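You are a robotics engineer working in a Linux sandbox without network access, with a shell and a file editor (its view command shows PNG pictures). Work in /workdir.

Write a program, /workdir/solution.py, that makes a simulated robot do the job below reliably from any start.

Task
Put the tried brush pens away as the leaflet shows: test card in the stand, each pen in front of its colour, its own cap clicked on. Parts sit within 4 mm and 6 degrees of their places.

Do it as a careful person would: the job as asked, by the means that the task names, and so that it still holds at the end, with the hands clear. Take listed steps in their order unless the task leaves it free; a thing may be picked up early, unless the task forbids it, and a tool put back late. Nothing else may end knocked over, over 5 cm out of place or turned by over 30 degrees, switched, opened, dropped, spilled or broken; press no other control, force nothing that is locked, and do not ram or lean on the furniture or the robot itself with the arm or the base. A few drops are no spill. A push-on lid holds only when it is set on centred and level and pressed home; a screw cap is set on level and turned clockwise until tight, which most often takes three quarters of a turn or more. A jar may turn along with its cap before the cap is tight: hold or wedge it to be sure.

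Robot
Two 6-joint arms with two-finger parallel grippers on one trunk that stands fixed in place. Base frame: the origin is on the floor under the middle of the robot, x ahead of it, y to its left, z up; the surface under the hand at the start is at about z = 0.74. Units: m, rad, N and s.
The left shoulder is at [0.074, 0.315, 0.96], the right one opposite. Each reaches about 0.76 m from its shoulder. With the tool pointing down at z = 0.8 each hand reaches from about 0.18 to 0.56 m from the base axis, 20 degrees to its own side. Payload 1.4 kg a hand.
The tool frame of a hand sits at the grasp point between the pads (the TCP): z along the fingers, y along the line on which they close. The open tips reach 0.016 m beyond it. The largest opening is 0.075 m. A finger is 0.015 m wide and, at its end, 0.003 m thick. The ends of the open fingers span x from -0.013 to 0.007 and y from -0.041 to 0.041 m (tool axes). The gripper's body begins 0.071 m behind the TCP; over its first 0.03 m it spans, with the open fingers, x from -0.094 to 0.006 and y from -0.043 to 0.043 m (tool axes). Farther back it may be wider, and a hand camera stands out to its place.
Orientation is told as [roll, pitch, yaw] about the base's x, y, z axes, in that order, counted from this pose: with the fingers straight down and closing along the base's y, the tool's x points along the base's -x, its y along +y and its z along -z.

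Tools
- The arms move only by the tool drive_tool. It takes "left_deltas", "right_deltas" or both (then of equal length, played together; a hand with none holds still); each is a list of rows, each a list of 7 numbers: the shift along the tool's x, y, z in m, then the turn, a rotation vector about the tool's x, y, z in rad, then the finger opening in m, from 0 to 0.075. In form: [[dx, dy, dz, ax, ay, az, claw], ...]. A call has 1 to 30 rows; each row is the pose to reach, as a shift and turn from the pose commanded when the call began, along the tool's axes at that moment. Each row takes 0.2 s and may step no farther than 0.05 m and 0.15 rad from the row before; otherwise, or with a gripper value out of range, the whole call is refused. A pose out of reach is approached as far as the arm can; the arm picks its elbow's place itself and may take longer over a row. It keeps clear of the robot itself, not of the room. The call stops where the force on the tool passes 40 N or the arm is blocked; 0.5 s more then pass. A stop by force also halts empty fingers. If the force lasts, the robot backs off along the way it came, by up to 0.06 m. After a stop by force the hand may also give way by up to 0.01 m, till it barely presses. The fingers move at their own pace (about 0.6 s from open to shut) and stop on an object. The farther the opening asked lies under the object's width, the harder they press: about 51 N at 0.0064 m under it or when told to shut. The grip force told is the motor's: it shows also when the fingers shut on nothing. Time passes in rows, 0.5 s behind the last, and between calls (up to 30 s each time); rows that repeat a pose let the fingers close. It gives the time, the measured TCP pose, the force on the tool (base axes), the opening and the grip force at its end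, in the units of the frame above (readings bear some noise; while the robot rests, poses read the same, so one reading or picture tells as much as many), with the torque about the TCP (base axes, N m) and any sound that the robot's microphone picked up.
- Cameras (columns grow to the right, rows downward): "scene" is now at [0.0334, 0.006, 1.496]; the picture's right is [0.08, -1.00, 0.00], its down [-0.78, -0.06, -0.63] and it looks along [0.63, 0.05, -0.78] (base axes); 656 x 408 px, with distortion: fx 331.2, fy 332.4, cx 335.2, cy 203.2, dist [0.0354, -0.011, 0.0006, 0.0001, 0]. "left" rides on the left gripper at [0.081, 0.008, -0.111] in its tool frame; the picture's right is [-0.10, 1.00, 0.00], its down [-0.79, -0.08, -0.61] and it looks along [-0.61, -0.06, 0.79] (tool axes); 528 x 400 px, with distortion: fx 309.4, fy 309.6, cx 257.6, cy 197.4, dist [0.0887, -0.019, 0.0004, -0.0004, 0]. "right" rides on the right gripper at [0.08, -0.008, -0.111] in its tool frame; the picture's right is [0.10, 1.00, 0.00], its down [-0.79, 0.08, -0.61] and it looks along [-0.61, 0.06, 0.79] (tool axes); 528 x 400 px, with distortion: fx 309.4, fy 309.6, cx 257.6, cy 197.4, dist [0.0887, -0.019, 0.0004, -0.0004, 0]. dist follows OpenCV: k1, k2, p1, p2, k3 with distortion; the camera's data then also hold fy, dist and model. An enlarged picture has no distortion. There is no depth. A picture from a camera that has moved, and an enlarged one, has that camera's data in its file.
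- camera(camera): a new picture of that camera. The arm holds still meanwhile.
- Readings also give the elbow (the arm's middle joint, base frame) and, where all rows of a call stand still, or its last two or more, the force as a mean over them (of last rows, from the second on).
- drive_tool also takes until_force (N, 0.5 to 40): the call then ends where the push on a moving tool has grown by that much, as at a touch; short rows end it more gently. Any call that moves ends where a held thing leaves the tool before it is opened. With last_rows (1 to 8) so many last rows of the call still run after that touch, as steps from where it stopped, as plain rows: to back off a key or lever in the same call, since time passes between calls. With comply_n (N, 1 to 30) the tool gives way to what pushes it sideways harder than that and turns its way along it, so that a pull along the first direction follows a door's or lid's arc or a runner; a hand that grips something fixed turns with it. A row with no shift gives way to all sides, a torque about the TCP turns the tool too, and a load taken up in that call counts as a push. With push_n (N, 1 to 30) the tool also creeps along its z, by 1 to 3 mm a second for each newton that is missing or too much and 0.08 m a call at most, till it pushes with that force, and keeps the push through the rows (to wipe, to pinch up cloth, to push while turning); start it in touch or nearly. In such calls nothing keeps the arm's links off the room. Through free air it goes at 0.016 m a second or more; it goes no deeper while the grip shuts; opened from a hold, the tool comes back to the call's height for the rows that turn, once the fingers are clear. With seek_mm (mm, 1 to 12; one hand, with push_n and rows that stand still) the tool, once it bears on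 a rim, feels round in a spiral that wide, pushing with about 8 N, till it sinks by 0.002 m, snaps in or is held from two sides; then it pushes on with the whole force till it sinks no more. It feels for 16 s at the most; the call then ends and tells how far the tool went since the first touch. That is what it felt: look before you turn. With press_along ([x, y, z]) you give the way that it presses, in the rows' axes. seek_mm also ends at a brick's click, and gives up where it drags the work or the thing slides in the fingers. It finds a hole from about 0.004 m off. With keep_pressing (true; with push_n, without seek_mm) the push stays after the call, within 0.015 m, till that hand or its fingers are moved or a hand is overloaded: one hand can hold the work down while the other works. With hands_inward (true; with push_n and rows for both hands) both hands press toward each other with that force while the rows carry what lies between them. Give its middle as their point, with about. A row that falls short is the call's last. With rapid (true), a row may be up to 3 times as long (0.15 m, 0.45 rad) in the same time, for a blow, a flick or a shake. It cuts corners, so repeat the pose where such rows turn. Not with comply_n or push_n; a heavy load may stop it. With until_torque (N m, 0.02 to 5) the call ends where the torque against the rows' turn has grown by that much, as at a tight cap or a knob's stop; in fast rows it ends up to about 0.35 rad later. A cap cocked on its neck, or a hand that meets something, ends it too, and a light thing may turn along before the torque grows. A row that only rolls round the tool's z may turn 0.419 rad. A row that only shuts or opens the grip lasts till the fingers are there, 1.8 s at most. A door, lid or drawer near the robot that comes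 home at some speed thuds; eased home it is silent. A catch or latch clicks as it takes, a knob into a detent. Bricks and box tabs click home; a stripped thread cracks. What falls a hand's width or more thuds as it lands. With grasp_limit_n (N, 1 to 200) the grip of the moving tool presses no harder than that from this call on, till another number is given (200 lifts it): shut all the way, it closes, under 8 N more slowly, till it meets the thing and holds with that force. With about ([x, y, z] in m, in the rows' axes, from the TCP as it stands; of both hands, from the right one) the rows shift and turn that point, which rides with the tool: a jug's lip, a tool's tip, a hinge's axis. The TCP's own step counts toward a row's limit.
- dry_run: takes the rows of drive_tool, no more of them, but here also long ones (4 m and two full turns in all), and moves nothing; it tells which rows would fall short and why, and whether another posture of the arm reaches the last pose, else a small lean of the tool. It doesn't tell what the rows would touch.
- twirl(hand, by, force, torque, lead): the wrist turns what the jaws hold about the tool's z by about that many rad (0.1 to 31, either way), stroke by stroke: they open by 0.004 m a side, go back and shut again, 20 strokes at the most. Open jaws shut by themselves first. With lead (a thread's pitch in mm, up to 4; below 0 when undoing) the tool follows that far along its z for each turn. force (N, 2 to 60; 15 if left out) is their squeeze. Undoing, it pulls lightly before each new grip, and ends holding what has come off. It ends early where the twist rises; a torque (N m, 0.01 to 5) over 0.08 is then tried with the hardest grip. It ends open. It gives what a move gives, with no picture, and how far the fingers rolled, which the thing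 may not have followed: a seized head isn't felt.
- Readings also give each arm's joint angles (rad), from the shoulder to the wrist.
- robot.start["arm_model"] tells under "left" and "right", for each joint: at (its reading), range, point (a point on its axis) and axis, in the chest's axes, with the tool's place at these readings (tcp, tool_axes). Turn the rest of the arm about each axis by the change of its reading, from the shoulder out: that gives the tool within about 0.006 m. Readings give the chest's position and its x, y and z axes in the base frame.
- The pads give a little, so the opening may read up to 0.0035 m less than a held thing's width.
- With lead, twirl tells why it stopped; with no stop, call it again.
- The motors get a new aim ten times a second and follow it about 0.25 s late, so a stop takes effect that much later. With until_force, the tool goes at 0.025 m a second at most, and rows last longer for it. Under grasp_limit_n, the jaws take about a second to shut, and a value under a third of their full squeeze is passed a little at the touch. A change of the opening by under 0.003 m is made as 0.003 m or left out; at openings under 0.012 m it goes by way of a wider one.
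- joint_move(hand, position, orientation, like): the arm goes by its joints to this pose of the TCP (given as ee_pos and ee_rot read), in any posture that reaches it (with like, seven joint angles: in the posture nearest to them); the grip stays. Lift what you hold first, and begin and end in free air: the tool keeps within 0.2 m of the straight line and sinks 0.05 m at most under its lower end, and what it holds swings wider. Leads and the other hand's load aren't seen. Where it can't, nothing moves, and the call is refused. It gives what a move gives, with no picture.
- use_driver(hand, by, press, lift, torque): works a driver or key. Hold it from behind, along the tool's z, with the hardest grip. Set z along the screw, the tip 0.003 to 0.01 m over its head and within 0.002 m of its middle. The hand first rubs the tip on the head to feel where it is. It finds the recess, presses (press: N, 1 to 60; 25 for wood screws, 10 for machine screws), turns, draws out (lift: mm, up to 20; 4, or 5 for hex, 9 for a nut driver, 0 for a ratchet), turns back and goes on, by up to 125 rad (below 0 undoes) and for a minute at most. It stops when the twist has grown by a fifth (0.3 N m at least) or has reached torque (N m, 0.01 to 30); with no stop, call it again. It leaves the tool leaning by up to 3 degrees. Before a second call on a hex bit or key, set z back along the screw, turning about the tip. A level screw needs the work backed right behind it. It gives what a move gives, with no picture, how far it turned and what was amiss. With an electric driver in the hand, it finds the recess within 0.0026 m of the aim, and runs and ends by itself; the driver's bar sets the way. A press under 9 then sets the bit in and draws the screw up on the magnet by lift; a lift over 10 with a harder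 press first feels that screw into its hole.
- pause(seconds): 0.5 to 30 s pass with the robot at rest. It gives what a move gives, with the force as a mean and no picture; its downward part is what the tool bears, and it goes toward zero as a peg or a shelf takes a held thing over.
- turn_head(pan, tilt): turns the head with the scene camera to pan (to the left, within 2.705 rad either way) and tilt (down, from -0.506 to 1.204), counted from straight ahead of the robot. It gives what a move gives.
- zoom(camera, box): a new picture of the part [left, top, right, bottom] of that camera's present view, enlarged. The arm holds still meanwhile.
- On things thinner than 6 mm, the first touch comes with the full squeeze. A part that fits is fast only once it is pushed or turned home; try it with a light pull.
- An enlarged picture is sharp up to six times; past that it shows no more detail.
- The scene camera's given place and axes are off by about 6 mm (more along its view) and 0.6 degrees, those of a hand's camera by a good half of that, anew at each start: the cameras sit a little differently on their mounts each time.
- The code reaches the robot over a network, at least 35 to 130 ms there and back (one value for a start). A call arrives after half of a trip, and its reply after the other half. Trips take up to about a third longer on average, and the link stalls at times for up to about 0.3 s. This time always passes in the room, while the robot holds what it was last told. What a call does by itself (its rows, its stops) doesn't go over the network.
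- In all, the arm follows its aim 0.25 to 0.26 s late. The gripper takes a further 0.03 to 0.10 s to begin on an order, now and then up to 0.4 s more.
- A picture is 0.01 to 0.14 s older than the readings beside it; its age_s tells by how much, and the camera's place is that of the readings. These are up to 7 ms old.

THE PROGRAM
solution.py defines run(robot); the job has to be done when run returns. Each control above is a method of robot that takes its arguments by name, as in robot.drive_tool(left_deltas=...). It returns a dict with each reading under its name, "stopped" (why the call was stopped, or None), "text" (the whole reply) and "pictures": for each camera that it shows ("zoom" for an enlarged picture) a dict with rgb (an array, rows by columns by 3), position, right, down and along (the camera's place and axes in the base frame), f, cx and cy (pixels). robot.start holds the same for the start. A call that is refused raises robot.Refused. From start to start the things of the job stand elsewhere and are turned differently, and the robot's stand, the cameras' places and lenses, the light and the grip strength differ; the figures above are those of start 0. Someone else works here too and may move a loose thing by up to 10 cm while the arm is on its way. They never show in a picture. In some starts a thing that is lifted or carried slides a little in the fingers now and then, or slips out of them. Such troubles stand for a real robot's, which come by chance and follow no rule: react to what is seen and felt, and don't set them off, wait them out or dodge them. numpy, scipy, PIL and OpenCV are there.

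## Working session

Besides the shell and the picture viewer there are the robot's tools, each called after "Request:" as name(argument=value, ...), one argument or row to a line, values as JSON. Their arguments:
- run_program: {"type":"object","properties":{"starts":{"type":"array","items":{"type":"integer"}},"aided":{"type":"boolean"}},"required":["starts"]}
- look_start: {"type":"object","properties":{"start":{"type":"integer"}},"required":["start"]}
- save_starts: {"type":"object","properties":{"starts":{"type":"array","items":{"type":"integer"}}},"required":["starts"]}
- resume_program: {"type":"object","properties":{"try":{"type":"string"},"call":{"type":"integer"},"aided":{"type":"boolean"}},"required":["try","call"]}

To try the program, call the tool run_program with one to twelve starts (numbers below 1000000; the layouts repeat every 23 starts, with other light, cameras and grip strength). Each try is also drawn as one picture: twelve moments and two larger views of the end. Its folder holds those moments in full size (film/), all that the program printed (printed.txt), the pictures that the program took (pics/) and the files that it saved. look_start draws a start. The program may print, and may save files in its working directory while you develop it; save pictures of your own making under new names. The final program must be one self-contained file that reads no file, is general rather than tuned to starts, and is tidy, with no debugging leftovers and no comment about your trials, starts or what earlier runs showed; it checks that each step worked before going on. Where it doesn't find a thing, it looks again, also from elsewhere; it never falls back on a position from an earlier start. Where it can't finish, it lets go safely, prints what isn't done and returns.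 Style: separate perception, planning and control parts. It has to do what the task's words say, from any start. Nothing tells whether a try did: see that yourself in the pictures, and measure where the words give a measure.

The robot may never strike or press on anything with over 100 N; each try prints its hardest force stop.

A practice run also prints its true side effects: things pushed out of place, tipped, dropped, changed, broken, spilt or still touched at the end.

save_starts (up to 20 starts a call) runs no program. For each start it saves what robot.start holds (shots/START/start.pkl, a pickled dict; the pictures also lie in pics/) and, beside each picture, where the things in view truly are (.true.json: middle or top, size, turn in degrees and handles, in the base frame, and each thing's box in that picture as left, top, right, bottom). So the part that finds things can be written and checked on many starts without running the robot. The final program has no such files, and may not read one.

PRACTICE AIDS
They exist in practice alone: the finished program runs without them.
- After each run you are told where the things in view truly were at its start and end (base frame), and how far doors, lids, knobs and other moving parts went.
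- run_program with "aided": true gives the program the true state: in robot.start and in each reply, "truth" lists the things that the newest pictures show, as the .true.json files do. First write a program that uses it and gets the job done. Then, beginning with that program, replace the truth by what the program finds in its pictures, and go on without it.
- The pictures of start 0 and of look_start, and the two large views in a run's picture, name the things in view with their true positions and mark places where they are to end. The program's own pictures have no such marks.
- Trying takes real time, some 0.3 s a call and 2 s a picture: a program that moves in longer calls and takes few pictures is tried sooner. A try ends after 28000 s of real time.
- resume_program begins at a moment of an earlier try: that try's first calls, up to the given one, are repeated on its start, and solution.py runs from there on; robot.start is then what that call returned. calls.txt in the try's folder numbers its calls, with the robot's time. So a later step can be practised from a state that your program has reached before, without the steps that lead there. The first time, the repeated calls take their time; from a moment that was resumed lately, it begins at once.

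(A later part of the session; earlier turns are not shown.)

```bash
cd /workdir && ls && wc -l parts/*.py && cat build.sh && cat e14.py && cat e12.py
```

```text
V0.pkl
__pycache__
build.sh
calls.py
e1.py
e10.py
e11.py
e12.py
e13.py
e14.py
e2.py
e3.py
e4.py
e5.py
e6.py
e7.py
e8.py
e9.py
ed.py
fitm.py
fitm2.py
g0.py
g1.py
geo.py
geo2.py
hull.py
k0.py
lag.py
lib.py
mock.py
mont.py
ov.py
parts
pics
runs
sfm.py
shots
sim.py
solution.py
src
stands0.json
start0
sync.py
t1.py
t10.py
t11.py
t12.py
t13.py
t14.py
t15.py
t16.py
t17.py
t17b.py
t18.py
t19.py
t19b.py
t2.py
t20.py
t21.py
t22.py
t23.py
t24.py
t25.py
t26.py
t3.py
t4.py
t5.py
t6.py
t7.py
t8.py
t9.py
t9b.py
tr.py
tr2.py
truths.py
world.py
   308 parts/00_base.py
   169 parts/10_shapes.py
   365 parts/20_vision.py
   339 parts/25_things.py
   124 parts/30_paths.py
   406 parts/35_plans.py
   206 parts/40_control.py
   329 parts/50_setup.py
   439 parts/60_job.py
  2685 total
#!/bin/bash
# build.sh [experiment.py] [watchdog seconds]: dev build; build.sh final: the plain program (lines ending in #D dropped)
cd /workdir
if [ "$1" = final ]; then cat parts/*.py | grep -v '#D$' > solution.py; else
{ cat parts/*.py; sed "s/WATCH/${2:-1500}/" src/dev.py; [ -n "$1" ] && cat $1; } > solution.py; fi
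python3 -m py_compile solution.py
class Done(Exception): pass
def slot_in(self, hand, tool):
    card, handling = hand.load, HANDLINGS[CARD]
    side = 1.0 if pinched_at(hand.grip)[1] >= 0 else -1.0
    lean = -turn_of((inverse(self.stand) @ tool @ hand.grip)[:3, :3])[1]
    self.travel(hand, hand.arm.solve(self.stand @ card_in_slot(side, lean, -0.012, 0.026, 0.002) @ inverse(hand.grip))[0])
    points = place(self.stand, box_corners([0, -0.06 * side, 0], [SLOT_X, side * CARD_LENGTH / 2, 0.115]))
    cameras = self.watch(hand, points, [self.stand[:3, :3] @ unit([-0.55, -0.75 * side, 0.35])])
    cameras.remove(hand.name)
    D = depth_at(lean)
    V = dict(F=(1.5, 0.002, ((4, .5), (-10, 2), (9, 3), (-11, 4.5), (0, 5))),
             G=(1.5, 0.003, ((6, 0), (-14, 1.5), (13, 2.5), (-14, 3.5), (8, 4), (0, 5))))
    for name in 'FG' * 5:
        tilt, inset, sweeps = V[name]; tilt = math.radians(tilt)
        corners = np.outer([side, -side], [0, CARD_LENGTH / 2, 0]); tilted = (tilt, inset); deep = min(0.7 * D, 0.006)
        def at(*a): return self.stand @ card_in_slot(side, lean, *a) @ inverse(hand.grip)
        def where(): return place(inverse(self.stand) @ hand.tool @ hand.grip, corners)
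        def rep(c): return '(%.1f %.1f y%.1f x%.1f/%.1f)' % (*(-c[:, 2] * 1e3), (side * c[0, 1] - 0.125) * 1e3, *((c[:, 0] - SLOT_X) * 1e3))
        log = []; ok = False
        try:
            hand.anchor()
            self.move(hand, at(-0.012, *tilted), 0.03)
            for k in range(4):
                before = place(hand.grip, corners[0])
                self.take_aim(hand, cameras, points)
                self.move(hand, at(-0.007, *tilted), 0.03)
                if norm(place(hand.grip, corners[0]) - before) < 0.003: break
            log.append('a%d' % k); log.append(rep(where()))
            self.move(hand, at(-0.003, *tilted), 0.02, rest=0)
            log.append(hand.sway(place(hand.grip, corners[0]), [self.stand[:3, :3] @ [x / 1e3, 0, -0.003 - d / 1e3] for x, d in sweeps]) or '')
            for press in (0.0005, 0.0015, 0.0025, 0):
                self.check_stand()
                self.take_aim(hand, cameras, points); c = where(); depths = -c[:, 2]
                log.append(rep(c))
                if depths[0] < 0.0008 or depths[1] > 0.0008 or not press: break
                self.move(hand, [at(deep, 0.8 * tilt, -press), at(deep, -0.008, 0.0005 - press)], 0.02)
                hand.settle(tolerance=0)
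            ok = depths.min() > 0.0008 and abs(c[:, 0] - SLOT_X).max() < 0.003
        except Setback as e: log.append(str(e)[:50])
        note('TRY', name, '%.0f' % np.degrees(lean), 'OK' if ok else '--', *log)
        try:
            self.move(hand, shifted(hand.tool, 0.016 * (hand.tool @ hand.grip)[:3, 2] - [0.001, 0, 0]), 0.03)
        except Setback as e: note('LIFT', str(e)[:50])
    raise Done
Job.slot_in = slot_in
_run = run
def run(robot):
    try: _run(robot)
    except Done: pass
    except Exception: print(traceback.format_exc()[-400:]); note(traceback.format_exc()[-900:])
    finally: dump()
_run = run
def run(robot):
    LOG['card'] = 1
    try: _run(robot)
    except Exception: print(traceback.format_exc()[-400:]); note(traceback.format_exc()[-900:])
    finally: dump()
```

```bash
cd /workdir && cat parts/40_control.py
```

```text
# =============================================================================
# Control
# =============================================================================

ROW_TIME, ROW_SHIFT, ROW_TURN, CALL_ROWS = 0.2, 0.046, 0.14, 30
WRIST_LEAD = np.array([0.0, 0.0, 0.0, 0.15, 0.15, 0.15])


def timed_rows(arm, waypoints, speed):
    """Joints every ROW_TIME along some waypoints, easing in and out; the slower wrist leads."""
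    waypoints = np.asarray(waypoints)
    dense = np.vstack([np.linspace(a, b, 8, endpoint=False) for a, b in zip(waypoints, waypoints[1:])]
                      + [waypoints[-1]])
    tools = arm.read_pose(dense)
    steps = gap(tools[:-1], tools[1:])
    way = np.r_[0, np.cumsum(np.maximum(norm(steps[:, :3]), norm(steps[:, 3:]) / 3) + 1e-9)]
    ramp = min(0.7, max(0.2, way[-1] / speed))
    duration = max(way[-1] / speed + ramp, 2 * ramp)
    clock = np.linspace(0, duration, 100)
    done = np.cumsum(np.minimum(np.minimum(clock, duration - clock) / ramp, 1.0))
    times = np.arange(1, math.ceil(duration / ROW_TIME) + 1) * ROW_TIME
    return np.stack([np.interp(np.interp(times + lead, clock, done / done[-1] * way[-1]), way, dense[:, i])
                     for i, lead in enumerate(WRIST_LEAD)], 1)


class Hand:
    """One arm with its gripper: what it reads, what it was told and where it should be."""

    def __init__(self, rig, name):
        self.rig, self.name, self.arm = rig, name, Arm(name)
        self.read(rig.robot.start)
        self.command, self.goal = self.joints, self.joints
        self.command_known = False
        self.opening = WIDE_OPEN
        self.heading = np.zeros(6)
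        self.lags = [[band] * 3 for band in (0.002, 0.005, 0.003, 0.010, 0.009, 0.008)]
        self.load, self.grip = None, None

    def read(self, reply):
        self.joints = self.arm.joints_in(reply)
        self.width = reply[self.name + "_width"]
        self.force = np.array(reply[self.name + "_ft_force"])

    @property
    def tool(self):
        return self.arm.tool(self.joints)

    @property
    def dead_band(self):
        """How far each joint stops short of its command, as lately seen."""
        return np.array([np.median(lags[-15:]) for lags in self.lags])

    def send(self, rows, **options):
        """Command rows of joints; tells why the robot stopped, or None."""
        steps = gap(*(self.arm.read_pose(q) for q in (np.vstack([self.command, rows[:-1]]), rows)))
        counts = np.ceil(np.maximum(norm(steps[:, :3]) / ROW_SHIFT, norm(steps[:, 3:]) / ROW_TURN) + 1e-9)
        rows = np.vstack([np.linspace(a, b, int(count) + 1)[1:]
                          for a, b, count in zip([self.command, *rows], rows, counts)])
        first = 0
        for _ in rows:
            some = rows[first:first + CALL_ROWS]
            if not len(some):
                break
            deltas = gap(np.eye(4), inverse(self.arm.read_pose(self.command)) @ self.arm.read_pose(some))
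            deltas = deltas[np.maximum.accumulate(norm(deltas[:, 3:])) < 2.6]
            table = [[*map(float, delta), float(self.opening)] for delta in deltas]
            reply = self.rig.call("drive_tool", **{self.name + "_deltas": table}, **options)
            first += len(deltas)
            self.command = rows[first - 1]
            if reply["stopped"] or "out of reach" in reply["text"]:
                for hand in self.rig.hands.values():
                    hand.command, hand.goal, hand.command_known = hand.joints, hand.joints, False
                    hand.heading = np.zeros(6)
                return reply["stopped"] or "it cannot get there"
        return None

    def anchor(self):
        """Make the command known again, by a joint move on the spot."""
        tool = self.arm.read_pose(self.goal)
        orientation = Rotation.from_matrix(tool[:3, :3] @ TOOL_DOWN).as_euler("xyz")
        with contextlib.suppress(Setback):
            self.rig.call("joint_move", hand=self.name, position=tool[:3, 3].tolist(),
                          orientation=orientation.tolist(), like=self.arm.joint_list(self.goal))
            self.command, self.command_known, self.heading = self.goal, True, np.zeros(6)

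    def follow(self, legs, speed, rest=4, **options):
        """Go along legs of joint waypoints, leading each joint by its dead band."""
        wanted = np.vstack([timed_rows(self.arm, leg, speed) for leg in legs])
        rows, band, last = [], self.dead_band, self.goal.copy()
        far = abs(wanted[-1] - legs[-1][0]) > 0.05
        for q in wanted:
            moving = abs(q - last) > 0.0007
            self.heading = np.where(moving, np.sign(q - last), self.heading)
            last = np.where(moving, q, last)
            rows.append(q + self.heading * band)
        self.goal = wanted[-1]
        stopped = self.send(np.array(rows + rows[-1:] * rest), **options)
        if stopped is None and rest >= 4:
            for i in np.flatnonzero(far):
                self.lags[i].append(np.clip((self.command - self.joints)[i] * self.heading[i], 0, 0.02))
        return stopped

    def line(self, q, tool):
        """Joint waypoints of the straight way from some joints to a tool pose."""
        start = self.arm.tool(q)
        shares = np.linspace(0, 1, 3 + int(travel_between(start, tool) / 0.01))
        waypoints, room = self.arm.solve(between(start, tool, shares))
        if room[1:].min() < min(room[0], 0.0) - 0.02:
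            raise Setback("out of the %s hand's reach" % self.name)
        return np.vstack([q, waypoints[1:]])

    def glide(self, tools, speed=0.06, rest=4):
        """Go straight from where the tool should be to a pose, or to several in turn."""
        legs = []
        for tool in np.reshape(tools, (-1, 4, 4)):
            legs.append(self.line(legs[-1][-1] if legs else self.goal, tool))
        return self.follow(legs, speed, rest)

    def miss(self, point=(0.0, 0.0, 0.0)):
        """The shift of a point of the tool that is left to the goal."""
        return self.arm.jacobian(self.joints, point)[:3] @ (self.goal - self.joints)

    def settle(self, point=(0.0, 0.0, 0.0), tolerance=0.0015):
        """Shake off friction with a fading tremor, if a point of the tool is not at its goal."""
        if norm(self.miss(point)) > tolerance:
            fading = np.r_[np.linspace(1, 0.15, 6) * (-1) ** np.arange(6), 0, 0]
            self.heading = np.zeros(6)
            self.send(self.goal + np.outer(fading, 1.5 * self.dead_band))

    def sway(self, point, shifts, speed=0.03):
        """Lead a point of the tool through some shifts from its goal, mostly by the soft wrist."""
        slopes = self.arm.jacobian(self.goal, point)[:3]
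        yielding = slopes / Arm.STIFFNESS
        stops = self.goal + np.vstack([np.zeros(3), shifts]) @ np.linalg.solve(yielding @ slopes.T, yielding)
        stops = np.clip(stops, np.minimum(Arm.LOW + 0.015, self.goal), np.maximum(Arm.HIGH - 0.015, self.goal))
        return self.follow(list(zip(stops, stops[1:])), speed)

    def push(self, point, force, rows=3):
        """Raise the push of a point of the tool, which is at its goal, to a force."""
        command = self.goal + self.arm.strain(self.goal, point, force)
        self.heading = np.zeros(6)
        return self.send(np.vstack([np.linspace(self.command, command, rows + 1)[1:], command]))

    def set_opening(self, opening, **options):
        self.opening = opening
        return self.send(np.array([self.command] * 2), **options)

    def holds(self, kind):
        return self.opening == 0 and max(kind.width - 0.005, 0.0008) < self.width < kind.width + 0.003


class Rig:
    """The robot's two hands and three cameras."""

    def __init__(self, robot):
        self.robot = robot
        self.hands = {name: Hand(self, name) for name in HANDS}
        self.lenses = robot.start["pictures"]
        self.whites = {name: white_of([picture]) for name, picture in self.lenses.items()}
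        self.head = picture_pose(self.lenses["scene"])
        self.head_error = np.eye(4)
        self.reply = robot.start
        self.sounds = []

    def call(self, control, **arguments):
        try:
            self.reply = getattr(self.robot, control)(**arguments)
        except self.robot.Refused as refusal:
            raise Setback("%s was refused: %s" % (control, refusal))
        if self.reply.get("heard"):
            self.sounds.append(str(self.reply["heard"]))
        for hand in self.hands.values():
            if hand.name + "_joint angles" in self.reply:
                hand.read(self.reply)
        return self.reply

    def turn_head(self, pan, tilt):
        self.call("turn_head", pan=pan, tilt=tilt)
        self.head = picture_pose(self.call("camera", camera="scene")["pictures"]["scene"])

    def other(self, hand):
        return self.hands["left" if hand.name == "right" else "right"]

    def camera_pose(self, camera):
        if camera == "scene":
            return self.head @ self.head_error
        return self.hands[camera].arm.camera(self.hands[camera].joints)

    def look(self, camera, points, margin=0.01, screen=Shape()):
        """A view of some points with a margin round them, as large as the camera gives it."""
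        lens = self.lenses[camera]
        size = np.array(lens["rgb"].shape[1::-1])
        local = place(inverse(self.camera_pose(camera)), points)
        pixels = project_with_lens(lens, local)
        spare = margin * lens["f"] / max(local[:, 2].min(), 0.05)
        low, high = np.clip(pixels.min(0) - spare, 0, size), np.clip(pixels.max(0) + spare, 0, size)
        half = np.maximum((high - low) / 2, size / 12)
        middle = np.clip((low + high) / 2, half, size - half)
        box = [int(round(v)) for v in (*(middle - half), *(middle + half))]
        picture = self.call("zoom", camera=camera, box=box)["pictures"]["zoom"]
        for hand in self.hands.values():
            shape = gripper(hand.width).at(hand.tool)
            screen += shape if hand.name == camera else arm_shape(hand.arm, hand.joints, hand.width)
        return View(picture, self.camera_pose(camera), self.whites[camera], screen, camera)
```

```bash
cd /workdir && cat parts/60_job.py
```

```text
class Job(Workplace):
    """Taking, passing on and mounting the parts."""

    def plan_for(self, part):
        arms = {name: hand.arm for name, hand in self.rig.hands.items()}
        things = self.things(without=part)
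        return Plan(arms, part.kind, self.stand @ part.seat, ROOM + things, self.middle,
                    free_spots(part.kind, free_place(part.kind, self.stand, things)))

    @property
    def middle(self):
        """Where the hands meet."""
        return np.array([self.stand[0, 3] - 0.18, 0.0, 0.95])

    def holder(self, part):
        return next((hand for hand in self.rig.hands.values() if hand.load is part), None)

    def check_hold(self, hand):
        if not hand.holds(hand.load.kind):
            raise Setback("the %s is not in the %s hand" % (hand.load.name, hand.name))

    # ---- short moves

    def move(self, hand, tool, speed=0.05, rest=4):
        """Take a hand straight to a pose."""
        stopped = hand.glide(tool, speed, rest)
        if stopped:
            raise Setback("the %s hand was stopped: %s" % (hand.name, stopped))

    def close_in(self, hand, entry, tool):
        """Bring open fingers along their length to an entry pose, on to a pose, and shut them."""
        self.move(hand, backed(entry, 0.028))
        hand.settle()
        self.move(hand, entry, 0.04)
        note('  close_in', hand.name, 'miss', mm(hand.miss()))  #D
        if norm(hand.miss()) > 0.007:
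            raise Setback("the %s hand's fingers have met something" % hand.name)
        if travel_between(entry, tool) > 0.002:
            self.move(hand, tool, 0.03)
        hand.set_opening(0.0)

    def withdraw(self, hand):
        """Draw a hand out of a tight place: back, up or both, as it stays clearest."""
        tool, shape, obstacles = hand.tool, self.carried(hand), self.obstacles(hand)
        ways = np.array([shifted(backed(tool, back), up * UP) for back, up in
                         ((STANDOFF, 0), (0.035, 0), (0, 0.045), (0.03, 0.03), (0.015, 0.03), (0.02, 0), (0, 0.02))])
        stages = np.array([between(tool, way, [0.2, 0.4, 0.7, 1.0]) for way in ways])
        merit = shape.clearance(stages, obstacles, 0.012).sum(1) - 0.0005 * np.arange(len(ways))
        self.move(hand, ways[np.argmax(merit + np.minimum(hand.arm.solve(stages)[1].min(1), 0))], rest=0)

    def let_go(self, hand, opening):
        """Open the fingers and draw them back."""
        hand.load = None
        hand.set_opening(opening)
        way = backed(hand.tool, STANDOFF)
        if hand.arm.solve(way)[1] > 0:
            self.move(hand, way, rest=0)
        else:
            self.withdraw(hand)

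    # ---- looking at held parts

    def look_at_load(self, hand, camera, slack):
        view = self.rig.look(camera, place(hand.tool @ hand.grip, hand.load.kind.corners), 0.02)
        view.slack = slack
        return view

    def measure_grip(self, hand, views):
        """Measure how a part lies between the pads, with the hand's camera and some other views."""
        part = hand.load
        if part.kind is not CARD:
            views = [self.look_at_load(hand, hand.name, 0.0003), *views]
        frame = hand.tool @ HANDLINGS[part.kind].squared(hand.grip)
        results = []
        for width, random in ((1.0, None), (3.0, self.random)):
            guess = Guess(frame, hand.tool, [0.004 * width, 0.0005, 0.004 * width], [0.012, 0.06 * width, 0.012])
            results.append(measure(views, part.kind, part.colour, guess, random))
            if results[-1][1].support > 0.65:
                break
        frame, fit = max(results, key=lambda result: result[1].count)
        note('  grip', desc(hand.grip, part), '->', desc(inverse(hand.tool) @ frame, part), len(results), '%.2f' % fit.support, off(self, part, frame))  #D
        if fit.support < 0.35:
            raise Setback("the %s does not show in the %s hand" % (part.name, hand.name))
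        hand.grip = inverse(hand.tool) @ frame

    def watch(self, holder, points, directions):
        """Bring the free hand to where it sees some points from about one of some directions.

        It stays out of the holder's way down and back. Returns the cameras to look with.
        """
        hand, middle = self.rig.other(holder), points.mean(0)
        seated = shifted(holder.tool, -0.045 * UP)
        later = [arm_shape(holder.arm, holder.arm.solve(tool)[0], 0.04) for tool in (seated, backed(seated, STANDOFF))]
        q = viewpoints(hand.arm, self.rig.lenses[hand.name], points, self.carried(hand),
                       sum(later, self.obstacles(hand)), self.random, (0.14, 0.42), 0.035, 12000)
        if not len(q):
            return [holder.name, "scene"]
        eyes = hand.arm.camera(q)[:, :3, 3]
        merit = ((unit(eyes - middle) @ np.transpose(directions)).max(1) - 2.5 * norm(eyes - middle)
                 - 0.2 * joint_distance(q, hand.joints))
        screen = arm_shape(holder.arm, holder.joints, holder.width) + self.things()
        best = np.argsort(-merit)[:60]
        hidden = np.array([screen.hides(eye, points, 0.003).mean() for eye in eyes[best]])
        self.travel(hand, q[best[np.argmax(merit[best] - 2 * hidden)]])
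        return [holder.name, "scene", hand.name]

    def sight_over_stand(self, hand, cameras, points):
        """The pose of a held part, measured against the stand near some points."""
        part, views = hand.load, []
        expected = hand.tool @ hand.grip
        for camera in cameras:
            view = self.rig.look(camera, points, 0.012 if camera == "scene" else 0.04, self.things_in_stand())
            register_near(view, self.stand, points.mean(0), part.kind.shape.at(expected))
            views.append(view)
        results = []
        for width, random in ((1.0, None), (3.0, self.random)):
            guess = Guess(expected, hand.tool, [0.003 * width, 0.002, 0.003 * width], [0.008, 0.03 * width, 0.008])
            results.append(measure(views, part.kind, part.colour, guess, random))
            if results[-1][1].support > 0.65:
                break
        frame, fit = max(results, key=lambda result: result[1].count)
        note('  sight', ' '.join('%s%.1f:%d/%d' % (v.camera[0], v.slack * 1e3, a.sum(), s.sum()) for v, a, s in zip(views, fit.agree, fit.sought)), len(results), mm(fit.x[:6]), off(self, part, frame))  #D
        if fit.support < 0.35:
            raise Setback("the %s does not show in the %s hand" % (part.name, hand.name))
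        return frame

    def take_aim(self, hand, cameras, points):
        """Correct a grip by a sighting over the stand; tells whether it was about as planned."""
        planned, hand.grip = hand.grip, inverse(hand.tool) @ self.sight_over_stand(hand, cameras, points)
        return travel_between(inverse(planned), inverse(hand.grip)) < 0.012

    # ---- the steps

    def look_closely(self, part, hand, overview):
        """Measure a resting part anew, from the hand that is about to take it."""
        if part.kind is CARD:
            view = self.rig.look("scene", part.corners, 0.03)
            frame, fit = measure([view], CARD, "any", card_guess(part.frame))
            found = fit.support > 0.5 or not view.shows(place(part.frame, CARD.squares)).sum() > 1
        else:
            others = sum([other.kind.shape.at(other.frame) for other in self.pens + self.caps
                          if other.frame is not None and other is not part], Shape())
            view = self.rig.look(hand.name, part.corners, 0.02, others)
            if others.hides(view.eye, place(part.frame, [part.kind.middle]), 0.002)[0]:
                return
            view.slack, overview.slack = 0.0003, 0.003
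            frame, quality = pin_down([view, overview], part.kind, part.colour, [part.frame], self.random)
            found = quality > 1.0 and likeness([view], part.kind, part.colour, frame[None])[0] > 0.4
        note('  seen', found, frame is not None and (mm(frame[:3, 3] - part.frame[:3, 3]), off(self, part, frame)))  #D
        part.frame = frame if found else None
        if not found:
            raise Setback("the %s is not where it was" % part.name)

    def pick(self, part, plan):
        """Take a part from where it rests, after a close look."""
        hands, seen_by = self.rig.hands, None
        overview = self.rig.look("scene", part.corners, 0.02)
        for looks_left in (3, 2, 1, 0):
            way = plan.best_pick(part.frame, {name: hands[name].joints for name in HANDS}, part.failed_picks)
            if way is None:
                raise Setback("no way to take the %s" % part.name)
            hand = hands[way.hand]
            standoffs = backed(way.entry, np.array([[1.0], [0.8], [0.6]]) * STANDOFF)
            standoff = standoffs[np.argmax(np.minimum(hand.arm.solve(standoffs)[1], 0.01))]
            if seen_by is hand and travel_between(hand.tool, standoff) < 0.035:
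                break
            self.travel(hand, hand.arm.solve(standoff)[0], opening=way.opening)
            if looks_left < 2 and seen_by is hand:
                break
            self.look_closely(part, hand, overview)
            seen_by = hand
        note('pick', part.name, hand.name, '%.2f' % way.cost, desc(way.grip, part), '%.3f' % way.opening, 'dip %.0f' % np.degrees(np.arcsin(-way.tool[2, 2])))  #D
        hand.opening = way.opening
        part.failed_picks.append(way.tool)
        frame, part.frame = part.frame, None
        self.close_in(hand, way.entry, way.tool)
        hand.load, hand.grip = part, inverse(hand.tool) @ (way.tool @ way.grip if part.kind is CARD else frame)
        self.check_hold(hand)
        if travel_between(way.tool, way.exit) > 0.002:
            self.move(hand, way.exit, 0.03)
        if part.kind is CARD and in_rest(frame):
            self.furniture["card rest"] = CARD_REST.at(hand.tool @ hand.grip)
        lifted = shifted(hand.tool, np.array([[LIFT], [0.03]]) * UP)
        self.move(hand, lifted[np.argmax(np.minimum(hand.arm.solve(lifted)[1], 0.0))])
        self.check_hold(hand)
        self.measure_grip(hand, [self.look_at_load(hand, "scene", 0.003)])
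        part.failed_picks.clear()

    def hand_over(self, giver, new_grip):
        """Pass a part to the other hand; tells whether the arms can meet for it."""
        part, taker = giver.load, self.rig.other(giver)
        handling = HANDLINGS[part.kind]
        joints = find_meeting(giver.arm, taker.arm, handling, giver.grip, new_grip, self.middle,
                              ROOM + self.things(), self.random)
        if joints is None:
            return False
        self.travel(giver, joints[0])
        self.check_hold(giver)
        tool, planned = taker.arm.tool(joints[1]), giver.grip
        overview = self.look_at_load(giver, "scene", 0.003)
        self.travel(taker, taker.arm.solve(backed(tool, STANDOFF))[0], opening=handling.wide)
        view = self.look_at_load(giver, "scene" if part.kind is CARD else taker.name, 0.002)
        self.measure_grip(giver, [view, overview])
        if travel_between(giver.tool @ planned @ inverse(new_grip), giver.tool @ giver.grip @ inverse(new_grip)) > 0.02:
            return True
        frame = giver.tool @ giver.grip
        if part.kind is not CARD:
            view.slack = 0.0003
            frame = measure([view], part.kind, part.colour, Guess(frame, tool, 0.0018, 0.006))[0]
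        tool = handling.nearest_tool(frame, new_grip, tool)
        self.close_in(taker, tool, tool)
        if not taker.holds(part.kind):
            self.let_go(taker, handling.wide)
            raise Setback("the %s hand missed the %s" % (taker.name, part.name))
        taker.load, taker.grip = part, inverse(taker.tool) @ frame
        self.let_go(giver, handling.wide)
        self.check_hold(taker)
        cameras = ["scene"] if part.kind is CARD else ["scene", giver.name]
        self.measure_grip(taker, [self.look_at_load(taker, camera, 0.003) for camera in cameras])
        return True

    def set_down(self, hand, tool):
        """Lower a held part onto the table, to a pose of the tool, and let it go."""
        part = hand.load
        self.travel(hand, hand.arm.solve(shifted(tool, 0.03 * UP))[0])
        self.move(hand, shifted(tool, -0.001 * UP), 0.03)
        part.frame = None if part.kind is CARD else tool @ hand.grip
        self.let_go(hand, HANDLINGS[part.kind].wide)

    def put_down(self, hand, tool):
        """Set a part on the table where the tool's pose has it, to take it anew."""
        spot = tool @ hand.grip
        self.travel(hand, hand.arm.solve(shifted(tool, 0.03 * UP))[0])
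        self.check_hold(hand)
        self.measure_grip(hand, [self.look_at_load(hand, "scene", 0.003)])
        self.set_down(hand, HANDLINGS[hand.load.kind].nearest_tool(spot, hand.grip, tool))
        return True

    def mount(self, hand, tool):
        """Lower a pen into its hole or a cap onto its pen, and leave it there."""
        part = hand.load
        handling, goal = HANDLINGS[part.kind], self.stand @ part.seat

        def at(height, aside=np.zeros(3)):
            return handling.nearest_tool(shifted(goal, height * UP + aside), hand.grip, tool)

        def height():
            return (hand.tool @ hand.grip)[2, 3] - goal[2, 3]

        self.travel(hand, hand.arm.solve(at(handling.entry + 0.012))[0])
        self.check_hold(hand)
        points = goal[:3, 3] + handling.entry * UP + box_corners([-0.008, -0.008, 0.002], [0.008, 0.008, 0.045])
        cameras = self.watch(hand, points, [hand.tool[:3, 1], -hand.tool[:3, 1]])
        self.rig.sounds.clear()
        low = handling.entry - 0.009 if part.kind is PEN else 0.008
        for attempt in range(8):
            if not self.take_aim(hand, cameras, points):
                return True
            aside = 0.0012 * (attempt > 1) * about(2, 2.4 * attempt)[0]
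            self.move(hand, at(handling.entry + 0.006, aside), 0.03)
            hand.settle(hand.grip[:3, 3], 0.002)
            miss = hand.miss(hand.grip[:3, 3])  #D
            self.move(hand, at(low, aside), 0.025)
            note('  down', mm(miss), mm(hand.miss(hand.grip[:3, 3])), hand.force)  #D
            self.check_hold(hand)
            if height() < low + 0.005:
                self.move(hand, shifted(hand.tool, (0.002 - height()) * UP), 0.03)
                note('  deep', mm(height()), hand.force)  #D
                if height() < 0.01 and (part.kind is PEN or self.click_on(hand)):
                    break
            self.move(hand, shifted(hand.tool, (handling.entry + 0.009 - height()) * UP), 0.04)
        else:
            raise Setback("the %s does not go into its place" % part.name)
        part.frame, part.placed = goal, True
        self.let_go(hand, handling.loose)
        note('  left', true_of(part) and (true_of(part)['centre'], true_of(part)['tilt']))  #D
        return True

    def slot_in(self, hand, tool):
        """Work the card into the slot, the corner under the hand first, and leave it there."""
        card, handling = hand.load, HANDLINGS[CARD]
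        side = 1.0 if pinched_at(hand.grip)[1] >= 0 else -1.0
        lean = -turn_of((inverse(self.stand) @ tool @ hand.grip)[:3, :3])[1]
        corners = np.outer([side, -side], [0, CARD_LENGTH / 2, 0])
        tilted, deep = (handling.TILT, handling.INSET), min(depth_at(lean) + 0.002, 0.008)

        def at(*arguments):
            return self.stand @ card_in_slot(side, lean, *arguments) @ inverse(hand.grip)

        def levelled_in():
            """With the near corner in, slide it to the slot's end and lower the far one."""
            for press in (0.002, 0.003, 0.004, 0.0):
                self.check_hold(hand)
                self.take_aim(hand, cameras, points)
                depths = -place(inverse(self.stand) @ hand.tool @ hand.grip, corners)[:, 2]
                note('  depths', '%.0f' % np.degrees(lean), mm(depths), hand.force)  #D
                if depths[0] < 0.0012 or depths[1] > 0.0008 or not press:
                    return depths.min() > 0.0008
                self.move(hand, [at(deep, 0.8 * handling.TILT, -press), at(deep, -0.008, 0.0005 - press)], 0.02)

        self.travel(hand, hand.arm.solve(at(-0.012, *tilted))[0])
        self.check_hold(hand)
        points = place(self.stand, box_corners([0, -0.02 * side, 0], [SLOT_X, side * CARD_LENGTH / 2, 0.115]))
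        cameras = self.watch(hand, points, [self.stand[:3, :3] @ unit([-0.55, -0.75 * side, 0.35])])
        cameras.remove(hand.name)
        for _ in range(10):
            if not self.take_aim(hand, cameras, points):
                return True
            self.move(hand, at(-0.006, *tilted, 0.003), 0.03)
            hand.settle(place(hand.grip, corners[0]), 0.002)
            self.move(hand, [at(depth, *tilted, aside) for depth, aside in handling.SWEEPS], 0.012)
            if levelled_in():
                break
            self.move(hand, [shifted(hand.tool, 0.014 * UP), at(-0.012, *tilted)], 0.03)
            self.check_stand()
        else:
            raise Setback("the card does not go into the slot")
        if depth_at(lean) > 0.01:
            self.move(hand, at(depth_at(lean)), 0.03)
        if lean > 0.03:
            upright = self.stand @ card_in_slot(side, -0.015, min(depth_at(lean) + 0.003, SLOT_DEPTH))
            hand.set_opening(handling.wide)
            self.rig.look(cameras[-1], points, 0.03)  #D
            self.move(hand, handling.follow_through(hand.arm, upright, hand.grip, lean), 0.025)
            self.rig.look(cameras[-1], points, 0.03); note('  through', true_of(card)['centre'], true_of(card)['tilt'], hand.force)  #D
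        card.frame, card.placed = self.stand @ card.seat, True
        self.let_go(hand, handling.wide)
        return True

    def click_on(self, hand):
        """Press the cap down, ever harder, until it clicks; tells whether it did."""
        def clicked():
            return any("snap" in sound or "click" in sound for sound in self.rig.sounds)

        for force in (10, 16, 21, 26, 31):
            if clicked() or hand.push(hand.grip[:3, 3], -force * UP):
                break
            note('  press', force, hand.force, self.rig.sounds, true_of(hand.load) and (true_of(hand.load)['centre'], true_of(hand.load)['tilt']))  #D
        hand.push(hand.grip[:3, 3], 0 * UP)
        return clicked()

    def recover(self):
        """After a setback: give up what is no longer held, and get the hands clear."""
        for hand in self.rig.hands.values():
            with contextlib.suppress(*TROUBLES):
                if hand.load and not hand.holds(hand.load.kind):
                    hand.load = None
                if not hand.load and hand.opening == 0:
                    hand.set_opening(0.03)
                if self.carried(hand).clearance(hand.tool, self.obstacles(hand)) < 0.01:
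                    self.withdraw(hand)

    def advance(self, hand):
        """Take the next step with the part in a hand."""
        part = hand.load
        steps = {"mount": self.slot_in if part.kind is CARD else self.mount,
                 "hand over": self.hand_over, "put down": self.put_down}
        for _, step, target in self.plan_for(part).next_steps(hand.name, hand.grip)[:8]:
            note(step, hand.name, '%.2f' % _, desc(target if step == 'hand over' else hand.grip, part))  #D
            if steps[step](hand, target):
                return
        raise Setback("no way on with the %s" % part.name)

    def put_away(self, part):
        """Take a part, and bring it step by step to its place, as far as that goes."""
        patience = MOST_SETBACKS if part.kind is CARD else part.setbacks + 4
        for step in range(20):
            hand = self.holder(part)
            if (step and hand is None) or part.setbacks >= patience:
                break
            try:
                self.advance(hand) if hand else self.pick(part, self.plan_for(part))
            except TROUBLES as trouble:
                note('SETBACK', trouble, '' if isinstance(trouble, Setback) else traceback.format_exc()[-600:])  #D
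                part.set_back(trouble)
                self.recover()
        else:
            part.set_back("it does not stay in the grip")
        note('DONE', part.name, part.placed, true_of(part) and (true_of(part)['centre'], true_of(part)['tilt']))  #D

    def empty_hands(self):
        """Put down what the hands still hold."""
        for hand in list(self.rig.hands.values()) * 3:
            if hand.load:
                try:
                    point = free_place(hand.load.kind, self.stand, self.things())
                    self.set_down(hand, way_down(hand.arm, hand.load.kind, hand.grip, point,
                                                 ROOM + self.things(), self.random))
                except TROUBLES:
                    self.recover()
        if any(hand.load for hand in self.rig.hands.values()):
            raise Setback("a hand cannot put down what it holds")

    def next_part(self):
        """The card, then the pens, then the caps, and of each the easiest first; None at the end."""
        due = [part for part in [self.card, *self.pens] if part.due]
        due += [cap for pen, cap in zip(self.pens, self.caps) if cap.due and pen.placed]
        return min(due, default=None, key=lambda part: (
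            (CARD, PEN, CAP).index(part.kind), part.setbacks // 3,
            part.frame is None or part.frame[2, 2] < 0.9, -part.seat[1, 3]))

    def work(self):
        """Put the parts away one by one, with a look round before and after each."""
        failures = 0
        for _ in range(80):
            try:
                self.empty_hands()
                self.survey()
            except TROUBLES as trouble:
                note('SETBACK in survey', trouble, '' if isinstance(trouble, Setback) else traceback.format_exc()[-600:])  #D
                failures += 1
                if failures > 10:
                    raise
                self.recover()
                continue
            part = self.next_part()
            if part is None:
                return
            save_state(self, '%d' % LOG['n'])  #D
            if part.frame is not None:
                self.put_away(part)


def run(robot):
    job = Job(robot)
    for step in job.get_to_know, job.work:
        try:
            step()
        except TROUBLES as trouble:
            print("Stopped:", trouble)
            break
    for step in job.empty_hands, job.park_hands:
        with contextlib.suppress(*TROUBLES):
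            step()
    for part in job.parts:
        if not part.placed:
            print("Not done: the %s is not in its place (%s)." % (part.name, part.trouble))
```

```bash
cd /workdir && cat parts/50_setup.py
```

```text
# =============================================================================
# The job
# =============================================================================

STAND_CORNERS = box_corners([STAND_FRONT, -STAND_LENGTH / 2, 0], [STAND_BACK, STAND_LENGTH / 2, 0])[::2]
STAND_RANGE = box_corners([0.38, -0.35, STAND_Z], [0.8, 0.42, STAND_Z])
STAND = block([STAND_FRONT, -STAND_LENGTH / 2, TABLE_Z - STAND_Z], [STAND_BACK, STAND_LENGTH / 2, 0], 0.01)
TILES = [box_corners([x - 0.19, y - 0.26, TABLE_Z], [x + 0.19, y + 0.26, 0.8])
         for x, y in ((0.52, 0.38), (0.44, -0.17), (0.72, -0.3), (0.38, 0.15), (0.45, -0.48), (0.75, 0.45))]
MOST_SETBACKS = 12


class Part:
    """A pen, a cap or the card: where it rests (None if held or lost) and its seat in the stand."""

    def __init__(self, kind, colour):
        self.kind, self.colour = kind, colour
        self.name = "card" if kind is CARD else "%s %s" % (colour, kind.name)
        self.frame, self.seat = None, None
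        self.placed = False
        self.failed_picks, self.setbacks, self.trouble = [], 0, "not begun"

    def set_back(self, trouble):
        self.setbacks, self.trouble = self.setbacks + 1, str(trouble)

    @property
    def due(self):
        return not self.placed and self.setbacks < MOST_SETBACKS

    @property
    def corners(self):
        return place(self.frame, self.kind.corners)


class Workplace:
    """The robot at its table: what stands where, and moving about between it."""

    def __init__(self, robot):
        self.rig = Rig(robot)
        self.random = np.random.default_rng(1)
        self.stand = None
        self.card = Part(CARD, "any")
        self.pens, self.caps = ([Part(kind, colour) for colour in COLOURS] for kind in (PEN, CAP))
        self.parts = [self.card, *self.pens, *self.caps]
        self.furniture = {"unknown": Shape(hull(box_corners([0.25, -0.7, TABLE_Z], [1.0, 0.7, 0.87])))}
        self.boards = {}

    def things(self, without=None):
        """The shape of all that is on the table."""
        resting = [part.kind.shape.at(part.frame) for part in self.parts
                   if part.frame is not None and part is not without]
        return sum([*self.furniture.values(), *resting], Shape())

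    def things_in_stand(self):
        return sum([part.kind.shape.at(part.frame) for part in self.parts if part.placed], Shape())

    def loads(self):
        return sum([hand.load.kind.shape.at(hand.tool @ hand.grip) for hand in self.rig.hands.values() if hand.load],
                   Shape())

    def obstacles(self, hand):
        other = self.rig.other(hand)
        shape = ROOM + self.things() + arm_shape(other.arm, other.joints, other.width)
        return shape + other.load.kind.shape.at(other.tool @ other.grip) if other.load else shape

    def carried(self, hand):
        shape = gripper(max(hand.width, hand.opening))
        return shape + hand.load.kind.shape.at(hand.grip) if hand.load else shape

    # ---- moving about

    def travel(self, hand, goal, rest=4, opening=None):
        """Take a hand through free air to some joints; an empty other hand makes way."""
        other = self.rig.other(hand)
        if not hand.command_known:
            hand.anchor()
        if not other.load and clearance(hand.arm, goal, self.carried(hand),
                                        arm_shape(other.arm, other.joints, other.width)) < 0.025:
            self.park(other)
        if opening is not None:
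            hand.opening = opening
        route = find_path(hand.arm, hand.goal, goal, self.carried(hand), self.obstacles(hand), self.random)
        stopped = hand.follow(list(zip(route, route[1:])), 0.2, rest)
        if stopped:
            raise Setback("the %s hand was stopped on its way: %s" % (hand.name, stopped))

    def park(self, hand):
        side = hand.arm.side
        goal = hand.arm.solve(pointing([0.2, 0.52 * side, 1.0], 0.9 * side, math.pi / 2))[0]
        if joint_distance(goal, hand.goal) > 0.02:
            self.travel(hand, goal, rest=0)
            hand.command_known = False

    def park_hands(self):
        """Park both hands, the higher one first unless it is hemmed in."""
        first, second = sorted(self.rig.hands.values(), key=lambda hand: -hand.tool[2, 3])
        with contextlib.suppress(Setback):
            self.park(first)
        self.park(second)
        self.park(first)

    # ---- getting to know the place

    def find_stand(self):
        rig = self.rig
        stand = locate_stand(rig.look("scene", STAND_RANGE))
        if stand is None:
            raise Setback("the stand is not in sight")
        view = rig.look("scene", place(stand, STAND_CORNERS), 0.02)
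        register_on_stand(view, stand, 0.01, 0.01, (0.004, 0.003, 0.002))
        rig.head_error = inverse(rig.head) @ view.frame
        self.stand = stand
        view = rig.look("scene", place(stand, box_corners([0.08, -0.26, -0.04], [0.3, 0.4, 0.16])), 0.0)
        self.furniture.update(stand=STAND.at(stand), leaflet=LEAFLET.at(find_leaflet(view, stand)[0]))

    def calibrate_hand(self, hand):
        """Learn how an arm truly stands from its camera's sightings of the stand."""
        rig, arm = self.rig, hand.arm
        corners = place(self.stand, STAND_CORNERS)
        outline = place(self.stand, np.vstack([HOLES, HOLES[1:5] + [SLOT_X, 0, 0]]))
        sightings = []
        for _ in range(16):
            options = viewpoints(arm, rig.lenses[hand.name], outline, self.carried(hand), self.obstacles(hand),
                                 self.random, (0.2, 0.4), 0.025 if len(sightings) > 1 else 0.045, 30000)
            if not len(options):
                continue
            self.travel(hand, options[most_telling(arm, [s[0] for s in sightings], options, self.stand)], rest=6)
            view = rig.look(hand.name, corners, 0.015 if len(sightings) > 1 else 0.05)
            sighting = sight_stand(view, self.stand)
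            if sighting is not None:
                sightings.append((hand.joints, *sighting))
                calibrate(arm, sightings)
                if len(sightings) >= 7:
                    return
        raise Setback("the %s camera does not find the stand" % hand.name)

    def views_of(self, tiles):
        """Each tile of the table with a view of it: from the head, and then from a hand."""
        for tile in tiles:
            yield tile, self.rig.look("scene", tile, 0.03)
        for tile in tiles:
            view = self.second_view((tile + tile.mean(0)) / 2, 0.15)
            if view:
                yield tile, view

    def find_card(self):
        """Find the card in its rest, and from its colours where each part belongs."""
        for tile, view in self.views_of([TILES[i] for i in (2, 1, 4, 5, 0)]):
            frame, score = find_card(view, tile.min(0)[:2], tile.max(0)[:2])
            if score < 0.7:
                continue
            view = self.rig.look(view.camera, place(frame, CARD.corners), 0.05)
            frame, score = find_card(view, frame[:2, 3] - 0.05, frame[:2, 3] + 0.05)
            frame, fit = measure([view], CARD, "any", card_guess(frame))
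            colours = CARD.colours(frame, view)
            if colours and fit.support > 0.6:
                self.card.frame = frame
                self.card.seat = card_in_slot(1, 0.0, SLOT_DEPTH)
                self.furniture["card rest"] = CARD_REST.at(frame)
                for pen, cap in zip(self.pens, self.caps):
                    pen.seat = pose(position=HOLES[colours.index(pen.colour)] - HOLE_DEPTH * UP)
                    cap.seat = shifted(pen.seat, PEN.body * UP)
                return
        self.card.set_back("it is not in sight")

    def decoys(self, part):
        """The shape of what else shows a part's colour."""
        others = [other.kind.shape.at(other.frame) for other in self.parts if other is not part
                  and other.frame is not None and other.colour in (part.colour, "any")]
        return sum(others, self.furniture["leaflet"])

    def spot(self, parts):
        """Rough frames for lost pens and caps; for those found only."""
        found = {}
        for _, view in self.views_of(TILES) if parts else ():
            for part in parts:
                best = found.get(part, (0.3,))[0]
                if best < 0.65:
                    for score, frames in find_cylinders(view, part.kind, part.colour, self.decoys(part))[:1]:
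                        score *= 1.0 if view.shows(place(frames[0], 1.1 * part.kind.corners)).all() else 0.7
                        if score > best:
                            found[part] = (score, frames)
            if len(found) == len(parts) and (view.camera != "scene" or min(s for s, _ in found.values()) >= 0.65):
                break
        return {part: frames for part, (_, frames) in found.items()}

    def second_view(self, points, margin):
        """A view of some points from a hand that looks across the head's line of sight; or None."""
        middle, options = points.mean(0), []
        for hand in self.rig.hands.values():
            if hand.load is None:
                q = viewpoints(hand.arm, self.rig.lenses[hand.name], points, self.carried(hand),
                               self.obstacles(hand), self.random, (0.17, 0.4), 0.03, 6000)
                sights = hand.arm.camera(q)[:, :3, 3] - middle
                apart = norm(np.cross(unit(sights), unit(self.rig.head[:3, 3] - middle)))
                merit = np.minimum(apart, 0.65) - norm(sights) + 0.5 * unit(sights)[:, 2]
                options += zip(merit - 0.2 * joint_distance(q, hand.joints), [hand] * len(q), q)
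        if not options:
            return None
        _, hand, q = max(options, key=lambda option: option[0])
        self.travel(hand, q)
        return self.rig.look(hand.name, points, margin)

    def seek(self, parts):
        """Find lost pens and caps, each from the head and from a hand."""
        self.park_hands()
        rough, groups = {}, []
        for kind in PEN, CAP:
            rough.update(self.spot([part for part in parts if part.kind is kind]))
            for part, frames in rough.items():
                part.frame = frames[0]
        for part in rough:
            group = next((group for group in groups
                          if norm(group[0].corners.mean(0) - part.corners.mean(0)) < 0.14), None)
            groups.append([part]) if group is None else group.append(part)
        clouds = [np.vstack([part.corners for part in group]) for group in groups]
        overviews = [self.rig.look("scene", points, 0.03) for points in clouds]
        self.find_boards()
        for group, points, overview in zip(groups, clouds, overviews):
            views = [view for view in (overview, self.second_view(points, 0.02)) if view]
            for part in group:
                frame, quality = pin_down(views, part.kind, part.colour, rough[part], self.random)
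                part.frame = frame if quality > 0.9 else None
                note('seek', part.name, '%.2f' % quality, off(self, part, frame) if frame is not None else '')  #D
        for part in parts:
            if part.frame is None:
                part.set_back("it is not in sight")

    def find_boards(self):
        """Find the pen rest and the peg board, at first under their parts."""
        for name, board, parts in (("pen rest", PEN_REST, self.pens), ("peg board", PEG_BOARD, self.caps)):
            middles = [part.corners.mean(0) for part in parts if part.frame is not None and not part.placed]
            near = self.boards.get(name, np.median(middles, axis=0) if middles else None)
            if near is not None:
                view = self.rig.look("scene", box_corners(near - [0.12, 0.2, 0], near + [0.12, 0.2, 0]), 0.02)
                frame, score = board.find(view, near, 0.12)
                if score > 0.4:
                    self.boards[name], self.furniture[name] = frame[:3, 3] + TABLE_Z * UP, board.shape.at(frame)

    def check_stand(self):
        """Follow the stand, and what is in it, if it has been moved; returns a view of them."""
        points = np.vstack([STAND_CORNERS, place(card_in_slot(1, 0.0, SLOT_DEPTH), CARD.corners)])
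        view = self.rig.look("scene", place(self.stand, points), 0.02, self.things_in_stand() + self.loads())
        moved = follow_stand(view, self.stand)
        if moved is None:
            rough = locate_stand(self.rig.look("scene", STAND_RANGE))
            if rough is not None:
                view = self.rig.look("scene", place(rough, points), 0.02, self.loads())
                moved = follow_stand(view, rough)
        note('stand', moved is not None and mm(gap(self.stand, moved)[[0, 1, 5]]))  #D
        if moved is not None:
            self.stand, self.furniture["stand"] = moved, STAND.at(moved)
        for part in self.parts:
            if part.placed:
                part.frame = self.stand @ part.seat
        return view

    def check_placed(self):
        """See from the head that what was put away stands in its place."""
        view = self.check_stand()
        placed = [part for part in self.parts if part.placed]
        for part in placed:
            if part.kind is not CARD:
                if not part.kind.shows_seated(part.frame, view, part.colour):
                    part.frame, part.placed = None, False
            elif placed == [part]:
                view.screen = Shape()
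                guess = Guess(part.frame, part.frame, [0.001, 0.004, 0.01], [0.06, 0.06, 0.01])
                frame, fit = measure([view], CARD, "any", guess, self.random)
                part.placed = fit.support > 0.5 and norm(place(frame, CARD.corners) - part.corners).max() < 0.008
                note('  card', '%.2f' % fit.support, mm(fit.x[:6]), mm(norm(place(frame, CARD.corners) - part.corners).max()))  #D
                part.frame = part.frame if part.placed else frame if fit.support > 0.5 else None
            if not part.placed:
                part.set_back("it did not stay there")
                note('NOT SEATED', part.name)  #D

    def survey(self):
        """See from the head that all parts still are where they were; seek the others."""
        self.park_hands()
        self.check_placed()
        for parts in self.pens, self.caps:
            resting = [part for part in parts if part.frame is not None and not part.placed]
            if resting:
                view = self.rig.look("scene", np.vstack([part.corners for part in resting]), 0.02)
                for part in resting:
                    if (view.shows(part.corners).all()
                            and likeness([view], part.kind, part.colour, part.frame[None])[0] < 0.3):
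                        part.frame = None
        if self.card.frame is None and self.card.due:
            self.find_card()
        lost = [part for part in self.pens + self.caps if part.frame is None and part.due]
        if lost:
            self.seek(lost)

    def calibrate(self):
        """Find the stand, and tie both arms to it."""
        self.park_hands()
        self.find_stand()
        stand = self.stand
        for hand in self.rig.hands.values():
            self.calibrate_hand(hand)
            self.park(hand)
        self.check_stand()
        if travel_between(stand, self.stand) > 0.002:
            raise Setback("the stand was moved")

    def get_to_know(self):
        """Calibrate, with the head turned if need be, and find all the parts."""
        for pans in [], [], [0.0], [0.3], [-0.3]:
            try:
                for pan in pans:
                    self.rig.turn_head(pan, 0.85)
                self.calibrate()
                break
            except TROUBLES as trouble:
                note('SETBACK', trouble)  #D
                reason = trouble
        else:
            raise reason
        for _ in range(3):
            with contextlib.suppress(*TROUBLES):
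                self.survey()
            if all(part.frame is not None for part in self.parts):
                break
        if self.card.seat is None:
            raise Setback("the card is not in sight")
        del self.furniture["unknown"]
```

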